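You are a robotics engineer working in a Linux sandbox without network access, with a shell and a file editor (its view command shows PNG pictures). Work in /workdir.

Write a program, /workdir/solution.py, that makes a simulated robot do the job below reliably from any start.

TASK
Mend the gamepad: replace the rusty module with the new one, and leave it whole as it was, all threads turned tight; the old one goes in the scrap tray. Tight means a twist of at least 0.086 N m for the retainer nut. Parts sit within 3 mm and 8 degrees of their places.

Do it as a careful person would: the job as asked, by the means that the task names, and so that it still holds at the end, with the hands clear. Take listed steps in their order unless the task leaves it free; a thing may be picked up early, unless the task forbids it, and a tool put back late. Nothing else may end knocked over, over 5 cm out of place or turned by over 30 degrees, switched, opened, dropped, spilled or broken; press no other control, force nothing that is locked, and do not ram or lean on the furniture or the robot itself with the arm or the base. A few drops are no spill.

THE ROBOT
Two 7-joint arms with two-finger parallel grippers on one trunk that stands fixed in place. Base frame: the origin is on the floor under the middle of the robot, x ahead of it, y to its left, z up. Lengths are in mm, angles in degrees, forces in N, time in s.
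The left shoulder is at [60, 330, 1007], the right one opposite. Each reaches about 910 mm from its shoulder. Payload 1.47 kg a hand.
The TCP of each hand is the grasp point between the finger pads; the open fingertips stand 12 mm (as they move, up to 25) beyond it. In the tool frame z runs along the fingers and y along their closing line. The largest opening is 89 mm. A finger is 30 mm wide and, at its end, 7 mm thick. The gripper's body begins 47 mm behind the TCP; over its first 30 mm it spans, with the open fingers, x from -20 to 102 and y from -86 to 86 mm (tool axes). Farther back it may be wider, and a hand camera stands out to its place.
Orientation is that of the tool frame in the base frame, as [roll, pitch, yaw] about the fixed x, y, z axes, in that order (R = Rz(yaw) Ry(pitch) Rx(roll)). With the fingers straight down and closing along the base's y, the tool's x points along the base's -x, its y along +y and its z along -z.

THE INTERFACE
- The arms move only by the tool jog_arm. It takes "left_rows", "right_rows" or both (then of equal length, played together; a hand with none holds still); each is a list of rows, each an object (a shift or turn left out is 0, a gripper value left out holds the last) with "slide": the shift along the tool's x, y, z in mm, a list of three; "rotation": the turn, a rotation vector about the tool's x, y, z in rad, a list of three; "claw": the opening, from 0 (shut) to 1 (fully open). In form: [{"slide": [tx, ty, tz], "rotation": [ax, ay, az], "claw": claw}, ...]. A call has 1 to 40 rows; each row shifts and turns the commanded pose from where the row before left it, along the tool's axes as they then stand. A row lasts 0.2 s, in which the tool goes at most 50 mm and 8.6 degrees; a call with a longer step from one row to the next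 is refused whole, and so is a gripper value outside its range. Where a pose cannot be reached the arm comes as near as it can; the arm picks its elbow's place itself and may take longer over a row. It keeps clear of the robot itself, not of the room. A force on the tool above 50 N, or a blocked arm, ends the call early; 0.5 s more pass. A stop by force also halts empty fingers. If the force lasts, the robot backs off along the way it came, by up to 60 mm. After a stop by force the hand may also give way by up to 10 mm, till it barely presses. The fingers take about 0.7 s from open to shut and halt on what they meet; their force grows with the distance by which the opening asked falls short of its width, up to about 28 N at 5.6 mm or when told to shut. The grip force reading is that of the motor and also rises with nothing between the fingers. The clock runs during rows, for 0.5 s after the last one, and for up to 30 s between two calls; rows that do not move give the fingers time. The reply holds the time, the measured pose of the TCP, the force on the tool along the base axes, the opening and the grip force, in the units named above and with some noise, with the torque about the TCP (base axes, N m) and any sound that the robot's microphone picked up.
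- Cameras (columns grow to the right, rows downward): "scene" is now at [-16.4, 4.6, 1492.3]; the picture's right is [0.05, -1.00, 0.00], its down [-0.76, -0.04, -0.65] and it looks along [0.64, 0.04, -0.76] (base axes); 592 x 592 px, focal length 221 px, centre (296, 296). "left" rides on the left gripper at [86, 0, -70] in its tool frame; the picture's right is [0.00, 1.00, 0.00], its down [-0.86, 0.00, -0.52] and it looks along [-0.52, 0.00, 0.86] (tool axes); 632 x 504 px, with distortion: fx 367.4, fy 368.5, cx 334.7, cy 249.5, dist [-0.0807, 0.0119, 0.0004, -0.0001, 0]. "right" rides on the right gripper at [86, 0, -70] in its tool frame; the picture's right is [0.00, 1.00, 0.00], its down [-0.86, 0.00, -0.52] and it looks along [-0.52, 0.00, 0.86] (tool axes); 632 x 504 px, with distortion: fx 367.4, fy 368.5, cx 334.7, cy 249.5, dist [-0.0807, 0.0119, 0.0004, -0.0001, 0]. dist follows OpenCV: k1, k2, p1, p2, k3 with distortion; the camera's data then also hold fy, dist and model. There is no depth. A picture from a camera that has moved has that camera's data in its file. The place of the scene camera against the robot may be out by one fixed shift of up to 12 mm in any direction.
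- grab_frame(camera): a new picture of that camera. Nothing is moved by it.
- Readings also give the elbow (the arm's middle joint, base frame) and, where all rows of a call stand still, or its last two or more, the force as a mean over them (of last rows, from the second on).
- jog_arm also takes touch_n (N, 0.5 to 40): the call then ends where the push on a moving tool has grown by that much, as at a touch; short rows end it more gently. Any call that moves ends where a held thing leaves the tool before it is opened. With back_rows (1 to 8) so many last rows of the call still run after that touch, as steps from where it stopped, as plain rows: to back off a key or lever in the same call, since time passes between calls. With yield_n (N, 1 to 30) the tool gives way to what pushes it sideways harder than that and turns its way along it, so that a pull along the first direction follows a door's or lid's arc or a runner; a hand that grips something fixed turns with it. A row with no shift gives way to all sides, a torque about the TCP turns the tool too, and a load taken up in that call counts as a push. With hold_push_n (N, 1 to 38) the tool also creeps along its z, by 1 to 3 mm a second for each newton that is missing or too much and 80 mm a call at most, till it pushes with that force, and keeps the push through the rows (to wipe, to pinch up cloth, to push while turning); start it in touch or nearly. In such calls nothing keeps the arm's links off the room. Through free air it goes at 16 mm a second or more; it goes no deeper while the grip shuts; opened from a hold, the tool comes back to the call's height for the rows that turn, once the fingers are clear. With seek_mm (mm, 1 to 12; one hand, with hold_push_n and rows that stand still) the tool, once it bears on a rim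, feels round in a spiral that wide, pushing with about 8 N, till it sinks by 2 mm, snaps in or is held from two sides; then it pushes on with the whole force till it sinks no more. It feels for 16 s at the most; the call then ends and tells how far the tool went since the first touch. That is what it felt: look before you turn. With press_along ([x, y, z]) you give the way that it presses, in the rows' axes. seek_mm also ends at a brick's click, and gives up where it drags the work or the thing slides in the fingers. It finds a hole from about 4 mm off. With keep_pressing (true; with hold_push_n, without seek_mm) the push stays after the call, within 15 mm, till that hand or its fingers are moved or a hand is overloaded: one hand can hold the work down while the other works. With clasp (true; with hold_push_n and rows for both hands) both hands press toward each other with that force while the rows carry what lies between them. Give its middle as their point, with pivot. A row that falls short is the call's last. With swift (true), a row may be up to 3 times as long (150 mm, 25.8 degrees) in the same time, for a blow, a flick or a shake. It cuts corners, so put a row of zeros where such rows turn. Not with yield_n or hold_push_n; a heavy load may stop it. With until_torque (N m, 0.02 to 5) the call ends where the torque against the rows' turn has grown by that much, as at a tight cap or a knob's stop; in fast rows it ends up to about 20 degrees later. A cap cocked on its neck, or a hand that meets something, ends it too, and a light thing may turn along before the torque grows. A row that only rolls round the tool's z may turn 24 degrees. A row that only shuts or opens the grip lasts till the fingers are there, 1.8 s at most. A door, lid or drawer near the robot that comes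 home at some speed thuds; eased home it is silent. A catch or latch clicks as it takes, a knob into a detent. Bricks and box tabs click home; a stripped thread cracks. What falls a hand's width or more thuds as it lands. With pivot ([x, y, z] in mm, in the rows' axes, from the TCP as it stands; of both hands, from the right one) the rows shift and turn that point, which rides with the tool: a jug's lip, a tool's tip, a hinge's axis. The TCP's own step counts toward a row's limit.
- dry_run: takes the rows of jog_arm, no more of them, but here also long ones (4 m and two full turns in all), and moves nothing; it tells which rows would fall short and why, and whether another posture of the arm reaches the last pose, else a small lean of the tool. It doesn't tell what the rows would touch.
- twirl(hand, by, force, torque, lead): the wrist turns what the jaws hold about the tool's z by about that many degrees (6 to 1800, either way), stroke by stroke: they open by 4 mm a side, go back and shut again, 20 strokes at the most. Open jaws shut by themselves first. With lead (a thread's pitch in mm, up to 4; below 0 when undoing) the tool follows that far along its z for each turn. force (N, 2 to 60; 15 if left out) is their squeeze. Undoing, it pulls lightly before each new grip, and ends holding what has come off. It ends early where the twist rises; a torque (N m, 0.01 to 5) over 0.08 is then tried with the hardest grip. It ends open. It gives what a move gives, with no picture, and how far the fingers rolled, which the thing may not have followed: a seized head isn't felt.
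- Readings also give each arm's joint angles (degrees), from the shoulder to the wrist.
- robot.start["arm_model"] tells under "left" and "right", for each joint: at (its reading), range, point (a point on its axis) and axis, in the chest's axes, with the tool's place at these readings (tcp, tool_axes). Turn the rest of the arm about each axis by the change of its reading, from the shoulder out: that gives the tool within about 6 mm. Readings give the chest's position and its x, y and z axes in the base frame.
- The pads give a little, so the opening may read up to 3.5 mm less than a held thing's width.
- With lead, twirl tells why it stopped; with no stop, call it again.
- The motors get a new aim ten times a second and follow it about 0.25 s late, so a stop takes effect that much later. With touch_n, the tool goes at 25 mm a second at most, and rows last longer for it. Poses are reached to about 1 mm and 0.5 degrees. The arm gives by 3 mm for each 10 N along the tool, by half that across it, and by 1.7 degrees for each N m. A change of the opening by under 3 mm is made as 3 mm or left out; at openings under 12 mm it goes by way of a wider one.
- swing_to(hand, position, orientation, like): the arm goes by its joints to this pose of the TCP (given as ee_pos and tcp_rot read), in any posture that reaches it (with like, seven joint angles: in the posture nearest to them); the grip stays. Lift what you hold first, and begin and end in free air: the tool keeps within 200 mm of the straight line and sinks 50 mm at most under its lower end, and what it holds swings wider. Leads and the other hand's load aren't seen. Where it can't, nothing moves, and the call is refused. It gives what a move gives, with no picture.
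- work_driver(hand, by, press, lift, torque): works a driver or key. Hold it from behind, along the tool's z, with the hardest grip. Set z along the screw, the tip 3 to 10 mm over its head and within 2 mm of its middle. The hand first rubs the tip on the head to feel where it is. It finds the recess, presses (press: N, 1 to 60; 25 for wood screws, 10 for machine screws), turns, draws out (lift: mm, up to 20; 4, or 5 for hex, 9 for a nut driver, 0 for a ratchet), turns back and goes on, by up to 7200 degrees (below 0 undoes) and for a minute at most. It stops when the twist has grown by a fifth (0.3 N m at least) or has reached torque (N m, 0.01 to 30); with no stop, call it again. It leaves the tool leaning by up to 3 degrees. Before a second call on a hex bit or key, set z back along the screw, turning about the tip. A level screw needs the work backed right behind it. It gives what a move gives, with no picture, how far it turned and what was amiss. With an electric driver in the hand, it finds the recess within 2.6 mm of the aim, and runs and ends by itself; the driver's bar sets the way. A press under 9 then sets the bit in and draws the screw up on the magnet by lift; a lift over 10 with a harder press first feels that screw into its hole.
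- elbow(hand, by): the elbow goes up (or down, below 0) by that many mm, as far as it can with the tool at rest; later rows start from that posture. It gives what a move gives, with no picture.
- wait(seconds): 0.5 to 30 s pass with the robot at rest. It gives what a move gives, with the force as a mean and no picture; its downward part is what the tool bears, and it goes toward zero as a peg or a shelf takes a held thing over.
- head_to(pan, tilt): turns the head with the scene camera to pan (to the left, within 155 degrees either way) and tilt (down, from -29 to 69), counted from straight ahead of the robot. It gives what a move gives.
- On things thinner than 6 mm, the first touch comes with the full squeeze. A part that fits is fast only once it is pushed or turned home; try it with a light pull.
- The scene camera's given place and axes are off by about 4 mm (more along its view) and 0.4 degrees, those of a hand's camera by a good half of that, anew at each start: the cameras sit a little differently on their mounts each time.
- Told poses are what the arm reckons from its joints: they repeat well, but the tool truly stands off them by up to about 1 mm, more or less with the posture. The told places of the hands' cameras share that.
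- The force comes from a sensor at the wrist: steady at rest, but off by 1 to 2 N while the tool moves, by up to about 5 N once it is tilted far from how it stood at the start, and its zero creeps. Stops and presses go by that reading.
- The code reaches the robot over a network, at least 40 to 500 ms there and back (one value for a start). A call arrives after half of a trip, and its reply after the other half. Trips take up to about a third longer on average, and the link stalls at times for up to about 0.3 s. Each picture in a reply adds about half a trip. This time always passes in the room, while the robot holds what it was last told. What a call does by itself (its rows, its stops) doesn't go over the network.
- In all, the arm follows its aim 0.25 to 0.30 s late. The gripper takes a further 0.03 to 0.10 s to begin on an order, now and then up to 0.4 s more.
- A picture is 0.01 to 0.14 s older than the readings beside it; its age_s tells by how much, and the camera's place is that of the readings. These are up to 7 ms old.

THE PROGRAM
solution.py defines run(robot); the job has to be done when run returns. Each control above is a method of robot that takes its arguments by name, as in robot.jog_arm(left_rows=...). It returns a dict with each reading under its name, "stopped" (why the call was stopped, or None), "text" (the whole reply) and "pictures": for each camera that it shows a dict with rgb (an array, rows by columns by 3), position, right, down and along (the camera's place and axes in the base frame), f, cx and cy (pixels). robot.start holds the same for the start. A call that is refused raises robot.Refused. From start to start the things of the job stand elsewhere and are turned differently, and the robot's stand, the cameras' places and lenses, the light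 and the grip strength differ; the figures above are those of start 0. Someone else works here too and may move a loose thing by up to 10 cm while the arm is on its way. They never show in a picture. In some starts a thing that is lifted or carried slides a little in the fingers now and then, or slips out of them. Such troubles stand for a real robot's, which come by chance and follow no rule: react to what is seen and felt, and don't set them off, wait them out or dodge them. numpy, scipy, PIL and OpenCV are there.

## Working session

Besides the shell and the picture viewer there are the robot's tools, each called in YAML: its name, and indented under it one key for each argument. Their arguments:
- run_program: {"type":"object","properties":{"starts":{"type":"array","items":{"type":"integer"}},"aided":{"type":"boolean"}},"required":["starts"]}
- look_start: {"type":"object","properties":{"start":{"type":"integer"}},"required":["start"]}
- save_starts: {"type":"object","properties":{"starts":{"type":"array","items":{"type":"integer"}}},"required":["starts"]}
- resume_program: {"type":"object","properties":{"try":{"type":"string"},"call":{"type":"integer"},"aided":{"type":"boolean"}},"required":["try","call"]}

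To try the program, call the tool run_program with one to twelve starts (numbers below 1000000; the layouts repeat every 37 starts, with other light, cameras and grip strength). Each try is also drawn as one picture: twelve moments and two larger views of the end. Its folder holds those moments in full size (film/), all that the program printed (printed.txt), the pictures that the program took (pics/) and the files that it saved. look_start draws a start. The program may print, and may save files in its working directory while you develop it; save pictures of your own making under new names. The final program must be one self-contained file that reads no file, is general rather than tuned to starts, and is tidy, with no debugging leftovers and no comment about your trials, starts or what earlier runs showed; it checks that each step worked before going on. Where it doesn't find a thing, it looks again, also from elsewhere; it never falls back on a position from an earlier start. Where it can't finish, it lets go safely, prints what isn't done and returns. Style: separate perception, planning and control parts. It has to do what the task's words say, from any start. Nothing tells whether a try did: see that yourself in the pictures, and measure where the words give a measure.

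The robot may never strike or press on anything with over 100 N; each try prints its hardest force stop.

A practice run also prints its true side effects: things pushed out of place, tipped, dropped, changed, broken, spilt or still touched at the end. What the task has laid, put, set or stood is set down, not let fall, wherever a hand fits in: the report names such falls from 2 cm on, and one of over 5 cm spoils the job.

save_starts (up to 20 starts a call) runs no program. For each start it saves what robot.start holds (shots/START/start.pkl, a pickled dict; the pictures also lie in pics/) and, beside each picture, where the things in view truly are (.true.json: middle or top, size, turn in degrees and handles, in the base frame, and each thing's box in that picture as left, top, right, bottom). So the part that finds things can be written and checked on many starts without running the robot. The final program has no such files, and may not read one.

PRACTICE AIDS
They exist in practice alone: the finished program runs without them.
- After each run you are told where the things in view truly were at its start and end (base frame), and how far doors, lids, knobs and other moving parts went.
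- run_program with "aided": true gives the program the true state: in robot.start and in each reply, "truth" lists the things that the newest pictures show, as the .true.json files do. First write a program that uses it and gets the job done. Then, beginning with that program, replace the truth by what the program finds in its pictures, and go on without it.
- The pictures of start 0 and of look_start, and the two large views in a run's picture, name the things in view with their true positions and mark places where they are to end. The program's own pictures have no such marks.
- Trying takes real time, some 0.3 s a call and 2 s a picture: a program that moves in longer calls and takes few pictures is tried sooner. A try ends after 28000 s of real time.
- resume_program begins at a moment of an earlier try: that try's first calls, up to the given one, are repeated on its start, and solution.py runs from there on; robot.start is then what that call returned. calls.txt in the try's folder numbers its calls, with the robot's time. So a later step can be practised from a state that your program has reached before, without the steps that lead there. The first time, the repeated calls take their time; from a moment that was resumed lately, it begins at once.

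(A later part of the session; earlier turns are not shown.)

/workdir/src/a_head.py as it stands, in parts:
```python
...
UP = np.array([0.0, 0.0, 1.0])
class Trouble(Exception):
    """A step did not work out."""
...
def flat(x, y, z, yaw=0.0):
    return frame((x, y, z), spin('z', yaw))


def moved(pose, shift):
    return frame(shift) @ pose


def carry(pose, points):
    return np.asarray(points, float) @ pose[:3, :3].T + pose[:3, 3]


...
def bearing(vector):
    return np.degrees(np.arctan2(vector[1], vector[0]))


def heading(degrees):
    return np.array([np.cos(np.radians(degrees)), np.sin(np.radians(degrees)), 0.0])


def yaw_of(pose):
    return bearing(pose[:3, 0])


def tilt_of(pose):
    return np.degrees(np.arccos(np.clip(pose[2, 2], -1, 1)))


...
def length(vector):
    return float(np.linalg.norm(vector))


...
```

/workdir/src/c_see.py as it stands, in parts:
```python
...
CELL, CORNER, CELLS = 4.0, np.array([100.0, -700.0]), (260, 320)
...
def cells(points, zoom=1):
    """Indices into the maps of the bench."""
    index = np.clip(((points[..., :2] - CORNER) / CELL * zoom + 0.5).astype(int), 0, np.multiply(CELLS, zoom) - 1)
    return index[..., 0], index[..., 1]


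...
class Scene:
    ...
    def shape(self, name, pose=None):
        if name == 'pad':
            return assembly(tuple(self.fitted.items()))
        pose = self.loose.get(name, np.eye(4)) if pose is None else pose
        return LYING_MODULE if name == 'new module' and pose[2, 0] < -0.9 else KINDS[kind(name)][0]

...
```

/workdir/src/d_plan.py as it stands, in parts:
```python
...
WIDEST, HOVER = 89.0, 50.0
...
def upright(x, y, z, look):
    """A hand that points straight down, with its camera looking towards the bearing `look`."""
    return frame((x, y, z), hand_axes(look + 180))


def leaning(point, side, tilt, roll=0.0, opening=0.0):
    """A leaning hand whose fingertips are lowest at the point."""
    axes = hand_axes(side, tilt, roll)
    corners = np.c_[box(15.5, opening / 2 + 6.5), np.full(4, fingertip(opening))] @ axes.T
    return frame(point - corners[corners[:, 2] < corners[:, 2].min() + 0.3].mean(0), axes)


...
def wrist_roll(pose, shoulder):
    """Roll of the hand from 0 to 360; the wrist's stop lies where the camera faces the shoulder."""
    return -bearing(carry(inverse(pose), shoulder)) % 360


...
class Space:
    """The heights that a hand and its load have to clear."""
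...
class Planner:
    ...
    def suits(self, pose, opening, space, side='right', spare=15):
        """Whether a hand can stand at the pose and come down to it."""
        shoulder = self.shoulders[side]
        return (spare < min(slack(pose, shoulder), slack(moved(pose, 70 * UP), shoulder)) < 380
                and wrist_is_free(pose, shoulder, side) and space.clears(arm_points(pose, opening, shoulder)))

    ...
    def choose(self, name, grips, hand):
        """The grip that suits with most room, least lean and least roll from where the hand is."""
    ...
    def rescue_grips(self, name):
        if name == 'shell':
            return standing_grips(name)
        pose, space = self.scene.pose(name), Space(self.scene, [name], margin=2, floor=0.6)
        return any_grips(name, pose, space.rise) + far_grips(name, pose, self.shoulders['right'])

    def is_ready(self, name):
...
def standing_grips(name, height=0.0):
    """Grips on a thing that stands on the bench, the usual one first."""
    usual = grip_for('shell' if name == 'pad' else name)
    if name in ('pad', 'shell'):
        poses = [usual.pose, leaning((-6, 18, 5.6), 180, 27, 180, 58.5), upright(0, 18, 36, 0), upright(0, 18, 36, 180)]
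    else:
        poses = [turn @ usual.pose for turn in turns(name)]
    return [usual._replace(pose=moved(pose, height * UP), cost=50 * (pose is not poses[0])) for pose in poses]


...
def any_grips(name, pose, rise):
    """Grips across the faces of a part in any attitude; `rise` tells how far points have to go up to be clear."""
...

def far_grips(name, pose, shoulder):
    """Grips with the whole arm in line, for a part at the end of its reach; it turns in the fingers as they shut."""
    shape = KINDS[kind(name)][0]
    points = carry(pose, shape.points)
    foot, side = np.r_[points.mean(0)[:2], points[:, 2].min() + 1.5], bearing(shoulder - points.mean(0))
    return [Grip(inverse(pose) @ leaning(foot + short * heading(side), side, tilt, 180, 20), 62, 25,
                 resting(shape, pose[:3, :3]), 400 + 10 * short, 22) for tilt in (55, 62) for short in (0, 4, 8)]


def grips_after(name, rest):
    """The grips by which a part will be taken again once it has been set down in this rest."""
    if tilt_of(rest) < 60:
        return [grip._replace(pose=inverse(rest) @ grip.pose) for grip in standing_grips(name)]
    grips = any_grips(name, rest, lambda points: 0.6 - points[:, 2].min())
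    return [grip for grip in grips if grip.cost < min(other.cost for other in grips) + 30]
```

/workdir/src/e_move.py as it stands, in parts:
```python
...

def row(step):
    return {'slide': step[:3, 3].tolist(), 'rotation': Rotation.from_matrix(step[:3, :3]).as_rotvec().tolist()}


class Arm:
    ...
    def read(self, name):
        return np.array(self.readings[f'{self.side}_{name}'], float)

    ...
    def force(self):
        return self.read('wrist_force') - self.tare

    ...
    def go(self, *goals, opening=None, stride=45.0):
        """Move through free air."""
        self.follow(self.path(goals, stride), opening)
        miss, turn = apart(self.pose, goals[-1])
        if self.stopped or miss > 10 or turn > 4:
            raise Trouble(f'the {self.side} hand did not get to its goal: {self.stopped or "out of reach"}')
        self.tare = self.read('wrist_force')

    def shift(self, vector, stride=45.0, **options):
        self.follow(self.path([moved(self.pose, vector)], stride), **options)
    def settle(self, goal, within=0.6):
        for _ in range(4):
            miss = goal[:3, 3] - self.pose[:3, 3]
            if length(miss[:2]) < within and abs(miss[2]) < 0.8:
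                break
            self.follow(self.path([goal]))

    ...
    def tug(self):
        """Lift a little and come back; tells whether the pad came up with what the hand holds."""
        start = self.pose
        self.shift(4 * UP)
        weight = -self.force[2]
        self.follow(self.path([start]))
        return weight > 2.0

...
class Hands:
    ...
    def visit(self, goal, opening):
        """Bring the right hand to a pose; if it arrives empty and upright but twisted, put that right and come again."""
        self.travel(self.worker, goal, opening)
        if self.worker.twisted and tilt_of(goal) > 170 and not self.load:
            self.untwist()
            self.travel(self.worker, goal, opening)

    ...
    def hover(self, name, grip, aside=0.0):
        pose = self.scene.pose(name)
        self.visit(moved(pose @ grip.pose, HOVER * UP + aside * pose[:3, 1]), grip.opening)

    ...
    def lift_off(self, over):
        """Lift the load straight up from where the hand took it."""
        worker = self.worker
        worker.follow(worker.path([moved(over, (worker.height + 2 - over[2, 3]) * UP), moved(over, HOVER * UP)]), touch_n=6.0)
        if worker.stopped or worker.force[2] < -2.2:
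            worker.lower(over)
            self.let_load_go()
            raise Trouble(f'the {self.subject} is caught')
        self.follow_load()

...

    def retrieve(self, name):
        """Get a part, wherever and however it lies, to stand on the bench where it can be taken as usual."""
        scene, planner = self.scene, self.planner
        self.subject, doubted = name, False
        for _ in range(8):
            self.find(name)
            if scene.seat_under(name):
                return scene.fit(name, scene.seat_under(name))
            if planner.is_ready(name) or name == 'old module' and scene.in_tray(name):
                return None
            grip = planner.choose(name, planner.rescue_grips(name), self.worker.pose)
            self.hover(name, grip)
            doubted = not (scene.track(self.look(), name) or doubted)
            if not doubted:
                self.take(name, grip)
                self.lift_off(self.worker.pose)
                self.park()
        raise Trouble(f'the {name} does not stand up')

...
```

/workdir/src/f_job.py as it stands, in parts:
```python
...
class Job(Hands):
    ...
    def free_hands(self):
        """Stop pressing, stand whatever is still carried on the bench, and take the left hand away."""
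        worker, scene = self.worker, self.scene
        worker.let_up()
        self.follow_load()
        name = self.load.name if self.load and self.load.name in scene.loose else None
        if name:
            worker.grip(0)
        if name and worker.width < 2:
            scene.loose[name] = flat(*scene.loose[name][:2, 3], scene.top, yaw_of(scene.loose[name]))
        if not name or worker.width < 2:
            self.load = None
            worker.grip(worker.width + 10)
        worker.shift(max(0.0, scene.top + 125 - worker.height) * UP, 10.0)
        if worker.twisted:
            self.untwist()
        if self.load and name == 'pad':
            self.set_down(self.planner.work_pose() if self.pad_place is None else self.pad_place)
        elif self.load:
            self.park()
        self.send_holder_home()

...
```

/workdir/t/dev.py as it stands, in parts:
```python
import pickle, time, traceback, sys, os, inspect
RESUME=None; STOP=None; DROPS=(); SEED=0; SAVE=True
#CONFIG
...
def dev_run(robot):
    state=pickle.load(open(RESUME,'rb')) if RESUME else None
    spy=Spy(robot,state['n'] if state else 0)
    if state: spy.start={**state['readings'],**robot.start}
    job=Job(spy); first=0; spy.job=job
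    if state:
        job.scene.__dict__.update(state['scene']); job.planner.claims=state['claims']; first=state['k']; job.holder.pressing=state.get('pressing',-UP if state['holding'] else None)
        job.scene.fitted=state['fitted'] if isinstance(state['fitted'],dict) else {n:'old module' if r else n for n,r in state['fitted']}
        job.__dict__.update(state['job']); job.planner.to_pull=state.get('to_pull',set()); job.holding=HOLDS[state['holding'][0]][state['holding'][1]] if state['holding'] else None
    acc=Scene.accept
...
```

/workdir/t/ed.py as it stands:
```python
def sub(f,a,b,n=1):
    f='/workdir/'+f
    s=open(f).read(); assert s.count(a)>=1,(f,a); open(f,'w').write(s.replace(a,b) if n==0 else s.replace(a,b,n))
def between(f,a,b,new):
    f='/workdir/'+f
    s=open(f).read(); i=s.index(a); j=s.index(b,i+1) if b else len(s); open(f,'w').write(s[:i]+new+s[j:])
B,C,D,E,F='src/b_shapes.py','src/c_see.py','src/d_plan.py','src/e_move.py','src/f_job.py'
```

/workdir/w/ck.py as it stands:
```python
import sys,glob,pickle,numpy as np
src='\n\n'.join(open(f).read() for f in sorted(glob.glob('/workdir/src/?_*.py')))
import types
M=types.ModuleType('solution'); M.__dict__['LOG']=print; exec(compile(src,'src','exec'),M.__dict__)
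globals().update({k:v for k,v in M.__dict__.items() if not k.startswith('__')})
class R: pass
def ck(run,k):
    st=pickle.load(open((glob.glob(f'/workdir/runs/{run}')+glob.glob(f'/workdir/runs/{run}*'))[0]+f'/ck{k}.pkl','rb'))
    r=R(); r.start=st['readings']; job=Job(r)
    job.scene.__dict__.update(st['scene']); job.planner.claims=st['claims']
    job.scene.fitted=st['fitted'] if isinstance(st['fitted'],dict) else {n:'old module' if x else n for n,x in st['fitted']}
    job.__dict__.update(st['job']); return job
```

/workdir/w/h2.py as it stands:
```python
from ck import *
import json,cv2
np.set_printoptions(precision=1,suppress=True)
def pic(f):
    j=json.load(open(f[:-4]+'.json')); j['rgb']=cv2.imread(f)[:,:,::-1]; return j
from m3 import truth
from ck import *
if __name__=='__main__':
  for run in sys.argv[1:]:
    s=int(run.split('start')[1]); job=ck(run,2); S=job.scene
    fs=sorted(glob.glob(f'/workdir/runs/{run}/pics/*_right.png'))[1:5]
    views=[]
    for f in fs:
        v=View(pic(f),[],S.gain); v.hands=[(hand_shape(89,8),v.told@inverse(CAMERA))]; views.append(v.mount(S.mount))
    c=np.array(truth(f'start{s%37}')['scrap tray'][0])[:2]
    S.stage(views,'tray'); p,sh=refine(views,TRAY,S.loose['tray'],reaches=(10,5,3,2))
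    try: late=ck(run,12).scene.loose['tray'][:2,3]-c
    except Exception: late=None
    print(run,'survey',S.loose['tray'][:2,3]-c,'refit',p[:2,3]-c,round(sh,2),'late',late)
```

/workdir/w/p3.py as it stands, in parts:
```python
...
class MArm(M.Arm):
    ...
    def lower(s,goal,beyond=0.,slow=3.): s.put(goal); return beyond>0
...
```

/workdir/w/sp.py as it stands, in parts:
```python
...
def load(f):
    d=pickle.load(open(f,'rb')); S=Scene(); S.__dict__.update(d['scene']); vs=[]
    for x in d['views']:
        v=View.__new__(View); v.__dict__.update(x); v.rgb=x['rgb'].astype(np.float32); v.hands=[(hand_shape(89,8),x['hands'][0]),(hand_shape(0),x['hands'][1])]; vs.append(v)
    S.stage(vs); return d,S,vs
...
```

```bash
cd /workdir && PYTHONPATH=t python3 - <<'EOF'
from ed import *
between(D,"def far_grips(","def grips_after(","")
sub(D,'''        pose, space = self.scene.pose(name), Space(self.scene, [name], margin=2, floor=0.6)
        return any_grips(name, pose, space.rise) + far_grips(name, pose, self.shoulders['right'])
''','''        return any_grips(name, self.scene.pose(name), Space(self.scene, [name], margin=2, floor=0.6).rise)

    def drag(self, name):
        """For a part that no grip suits: a pose of the shut hand on top of it, and a shift into the open."""
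        scene, shoulder = self.scene, self.shoulders['right']
        points, space = carry(scene.pose(name), scene.shape(name).points), Space(scene, [name], margin=2)
        top = points[points[:, 2] > points[:, 2].max() - 1].mean(0)
        free = scene.bare & (Space(scene, [name], margin=0).heights < points[:, 2].min() + 3)
        room = CELL * (ndimage.distance_transform_edt(free) - ndimage.distance_transform_edt(~free))

        def cost(shift):
            gaps = np.minimum(room[cells(points + np.linspace(0, shift, 9)[:, None])].min(1), 35)
            return (3 * (gaps[0] - gaps.min()) - gaps[-1] + 0.1 * length(shift)
                    + 0.3 * max(0.0, length(top + shift - shoulder) - 720))

        shifts = sorted((far * heading(turn) for far in (25, 45, 70) for turn in range(0, 360, 20)), key=cost)
        poses = [leaning(top, bearing(shoulder - top) + aside, tilt, roll) for tilt in (0, 25, 45, 60)
                 for aside in (0, 40, -40)[:1 + tilt] for roll in (180, 150, 210, 120, 240, 90, 270)]
        for shift, pose in product(shifts[:12], poses):
            if all(self.suits(moved(pose, share * shift), 0, space, spare=-6) for share in (0, 0.25, 0.5, 1)):
                return pose, shift
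        raise Trouble(f'the {name} cannot be got at')
''')
sub(D,"upright(0, 18, 36, 0), upright(0, 18, 36, 180)]","upright(0, 18, 28, 0), upright(0, 18, 28, 180)]")
sub(E,'''            grip = planner.choose(name, planner.rescue_grips(name), self.worker.pose)
            self.hover(name, grip)
''','''            try:
                grip = planner.choose(name, planner.rescue_grips(name), self.worker.pose)
            except Trouble:
                self.drag(name)
                continue
            self.hover(name, grip)
''')
sub(E,'''    def retrieve(self, name):''','''    def drag(self, name):
        """Slide a part out into the open under the fingertips."""
        worker, (pose, shift) = self.worker, self.planner.drag(name)
        self.visit(moved(pose, HOVER * UP), 0)
        worker.settle(moved(pose, HOVER * UP))
        if worker.lower(pose, beyond=5, slow=8):
            worker.shift(-1.5 * UP)
            worker.shift(shift, 6.0)
            self.scene.loose[name] = moved(self.scene.pose(name), shift)
        worker.go(moved(worker.pose, HOVER * UP))

    def retrieve(self, name):''')
sub(E,"worker.force[2] < -2.2:","worker.force[2] < -HEAVY:")
sub(E,"        return weight > 2.0","        return weight > HEAVY")
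sub(E,"def row(step):","HEAVY = 1.7  # The pad weighs more than this, and each of its parts less.\n\n\ndef row(step):")
sub(E,'''        self.tare = self.read('wrist_force')

    def shift''','''        self.zero()

    def zero(self):
        self.tare = self.read('wrist_force')

    def shift''')
between(F,"        name = self.load.name if self.load and self.load.name in scene.loose else None","        worker.shift(max(0.0, scene.top + 125",'''        name = self.load.name if self.load and self.load.name in scene.loose else None
        if name:
            worker.grip(0)
        if name and worker.width < 2:
            scene.loose[name] = flat(*scene.loose[name][:2, 3], scene.top, yaw_of(scene.loose[name]))
        if not name or worker.width < 2:
            self.load = None
            if worker.read('gripper_force') > 3:
                worker.grip(worker.width + 8)
        elif name != 'pad':
            worker.zero()
            self.lift_off(worker.pose)
''')
EOF
grep -n "gripper_force" runs/052_start1/printed.txt | head -2; cd w; cat > h7.py <<'EOF'
from h2 import *
import time
for run,k,name in (('052_start0',3,'new module'),('052_start1',16,'cross')):
    job=ck(run,k); S=job.scene; P=job.planner
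    st=pickle.load(open(sorted(glob.glob(f'/workdir/runs/{run}/spot*.pkl'),key=lambda f:int(f.split('spot')[1][:-4]))[-1],'rb')); S.__dict__.update(st['scene'])
    t=time.time(); p,s=P.drag(name); print(p[:3,3],round(180-tilt_of(p)),round(wrist_roll(p,P.shoulders['right'])),s,round(time.time()-t,1))
    S.loose[name]=moved(S.pose(name),s); g=P.choose(name,P.rescue_grips(name),p); print('then',round(180-tilt_of(S.pose(name)@g.pose)),round(tilt_of(g.rest)),round(g.cost))
EOF
python3 h7.py
```

```text
[ 838.  -100.3  783.8] 60 237 [-65.8 -23.9   0. ] 0.1
then 20 90 149
[ 653.1 -130.4  778.8] 25 180 [34.5 28.9  0. ] 0.1
then 35 90 157
```

```bash
cd /workdir && cat mk.py t/x6.py
```

```text
"""mk.py [run:step] [stop] [extra.py]: dev build"""
import sys,glob,pickle
parts=[open(f).read().rstrip('\n') for f in sorted(glob.glob('/workdir/src/?_*.py'))]
cfg=''
for a in sys.argv[1:]:
    if ':' in a:
        r,k=a.split(':'); d=glob.glob(f'/workdir/runs/{r}*' if '_' not in r else f'/workdir/runs/{r}')[0]; f=f'{d}/ck{k}.pkl'; cfg+=f'RESUME={f!r}\n'; print('resume',d.split('/')[-1],'call',pickle.load(open(f,'rb'))['n'])
    elif a.isdigit(): cfg+=f'STOP={a}\n'
    else: cfg+=open(a).read()+'\n'
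parts.append(open('/workdir/t/dev.py').read().replace('#CONFIG',cfg))
open('/workdir/solution.py','w').write('\n\n\n'.join(parts)+'\n'); compile(open('/workdir/solution.py').read(),'solution.py','exec')
DROPS={(4,'left cap'),(6,'cross'),(8,'nut'),(9,'bar')}
```

```bash
cd /workdir && PYTHONPATH=t python3 - <<'EOF'
from ed import *
sub('mk.py',"cfg+=f'RESUME={f!r}\\n'","cfg+=f'RESUME.append({f!r})\\n'")
sub('t/dev.py',"RESUME=None;","RESUME=[];")
sub('t/dev.py',"state=pickle.load(open(RESUME,'rb')) if RESUME else None","state=min((pickle.load(open(f,'rb')) for f in RESUME),key=lambda s:abs(s['readings']['t']-robot.start['t'])) if RESUME and robot.start['t']>5 else None")
EOF
python3 mk.py 052_start0:3 052_start1:16 052_start31:12
```

```text
resume 052_start0 call 34
resume 052_start1 call 462
resume 052_start31 call 258
```

resume_program:
  try: "052_start0"
  call: 34
  aided: true

```text
start 0: the program ran to its end; ended at 394 s after 143 calls; force stops 0; side effects: none; picture: runs/053_start0/film.png
truly, at the start (base frame, mm): gamepad body middle [634.0, -49.0, 766.0], turned -58.0 degrees; module middle [783.0, -92.0, 750.0], turned -171.0 degrees; top shell middle [634.0, -49.0, 770.0], turned -58.0 degrees; direction cross middle [629.0, 13.0, 791.0], turned -58.0 degrees; thumb cap middle [626.0, -19.0, 795.0], turned -58.0 degrees; thumb cap middle [658.0, -70.0, 795.0], turned -58.0 degrees; scrap tray top [503.0, 95.0, 744.0], turned -124.0 degrees; scrap tray middle [503.0, 95.0, 751.0], turned -124.0 degrees; leaflet middle [727.0, 197.0, 873.0], turned -45.0 degrees
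truly, at the end (base frame, mm): gamepad body middle [621.0, -76.0, 766.0], turned -94.0 degrees; module middle [840.0, -88.0, 750.0], turned -171.0 degrees; top shell middle [621.0, -76.0, 770.0], turned -94.0 degrees; direction cross middle [652.0, -23.0, 791.0], turned -94.0 degrees; thumb cap middle [632.0, -47.0, 795.0], turned -94.0 degrees; thumb cap middle [628.0, -106.0, 795.0], turned -94.0 degrees; scrap tray top [503.0, 95.0, 744.0], turned -124.0 degrees; leaflet middle [1037.0, -108.0, 873.0], turned 135.0 degrees; leaflet middle [727.0, 197.0, 873.0], turned -45.0 degrees; scrap tray middle [503.0, 95.0, 751.0], turned -124.0 degrees; pulley wall plate middle [1043.0, 167.0, 776.0], turned 135.0 degrees
Mishap: the new module cannot be got at.
Mishap: the new module cannot be got at.
Mishap: the new module cannot be got at.
Mishap: the new module cannot be got at.
Mishap: the new module cannot be got at.
Mishap: the new module cannot be got at.
FAILED step 3 stand the new module up Trouble('it went wrong again and again')
```

resume_program:
  try: "052_start1"
  call: 462
  aided: true

```text
start 1: the program ran to its end; ended at 1090 s after 88 calls; force stops 0; side effects: none; picture: runs/054_start1/film.png
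truly, at the start (base frame, mm): gamepad body middle [626.0, -64.0, 766.0], turned -7.0 degrees; module middle [780.0, -112.0, 750.0], turned 16.0 degrees; top shell middle [626.0, -64.0, 770.0], turned -7.0 degrees; direction cross middle [574.0, -29.0, 791.0], turned -7.0 degrees; thumb cap middle [597.0, -51.0, 795.0], turned -7.0 degrees; thumb cap middle [657.0, -58.0, 795.0], turned -7.0 degrees; scrap tray top [566.0, 147.0, 744.0], turned -62.0 degrees; scrap tray middle [566.0, 147.0, 751.0], turned -62.0 degrees
truly, at the end (base frame, mm): gamepad body middle [626.0, -64.0, 766.0], turned -7.0 degrees; top shell middle [626.0, -64.0, 770.0], turned -7.0 degrees; direction cross middle [575.0, -29.0, 791.0], turned -8.0 degrees; thumb cap middle [597.0, -51.0, 795.0], turned -13.0 degrees; thumb cap middle [656.0, -58.0, 795.0], turned -6.0 degrees; rusty module middle [565.0, 147.0, 764.0], turned 28.0 degrees; scrap tray top [567.0, 148.0, 744.0], turned -62.0 degrees
done to step 20
```

resume_program:
  try: "052_start31"
  call: 258
  aided: true

```text
start 31: the program ran to its end; ended at 1246 s after 420 calls; force stops 0; side effects: none; picture: runs/055_start31/film.png
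truly, at the start (base frame, mm): gamepad body middle [648.0, -168.0, 766.0], turned 8.0 degrees; module middle [841.0, -353.0, 750.0], turned 21.0 degrees; top shell middle [648.0, -168.0, 770.0], turned 8.0 degrees; direction cross middle [590.0, -148.0, 791.0], turned 8.0 degrees; thumb cap middle [617.0, -164.0, 795.0], turned 8.0 degrees; thumb cap middle [676.0, -156.0, 795.0], turned 8.0 degrees; scrap tray top [510.0, -4.0, 744.0], turned -74.0 degrees; scrap tray middle [510.0, -4.0, 751.0], turned -74.0 degrees; leaflet middle [763.0, 91.0, 873.0], turned -45.0 degrees
truly, at the end (base frame, mm): gamepad body middle [648.0, -170.0, 766.0], turned 8.0 degrees; module middle [617.0, -166.0, 774.0], turned 99.0 degrees; top shell middle [648.0, -170.0, 770.0], turned 9.0 degrees; direction cross middle [589.0, -151.0, 791.0], turned 8.0 degrees; thumb cap middle [617.0, -166.0, 795.0], turned 114.0 degrees; rusty module middle [508.0, -5.0, 764.0], turned 16.0 degrees; scrap tray top [510.0, -3.0, 744.0], turned -74.0 degrees
Mishap: the load slipped out of the fingers.
Mishap: the load slipped out of the fingers.
Mishap: the load slipped out of the fingers.
Mishap: the hand met something on its way to the nut.
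Mishap: the load slipped out of the fingers.
done to step 20
```

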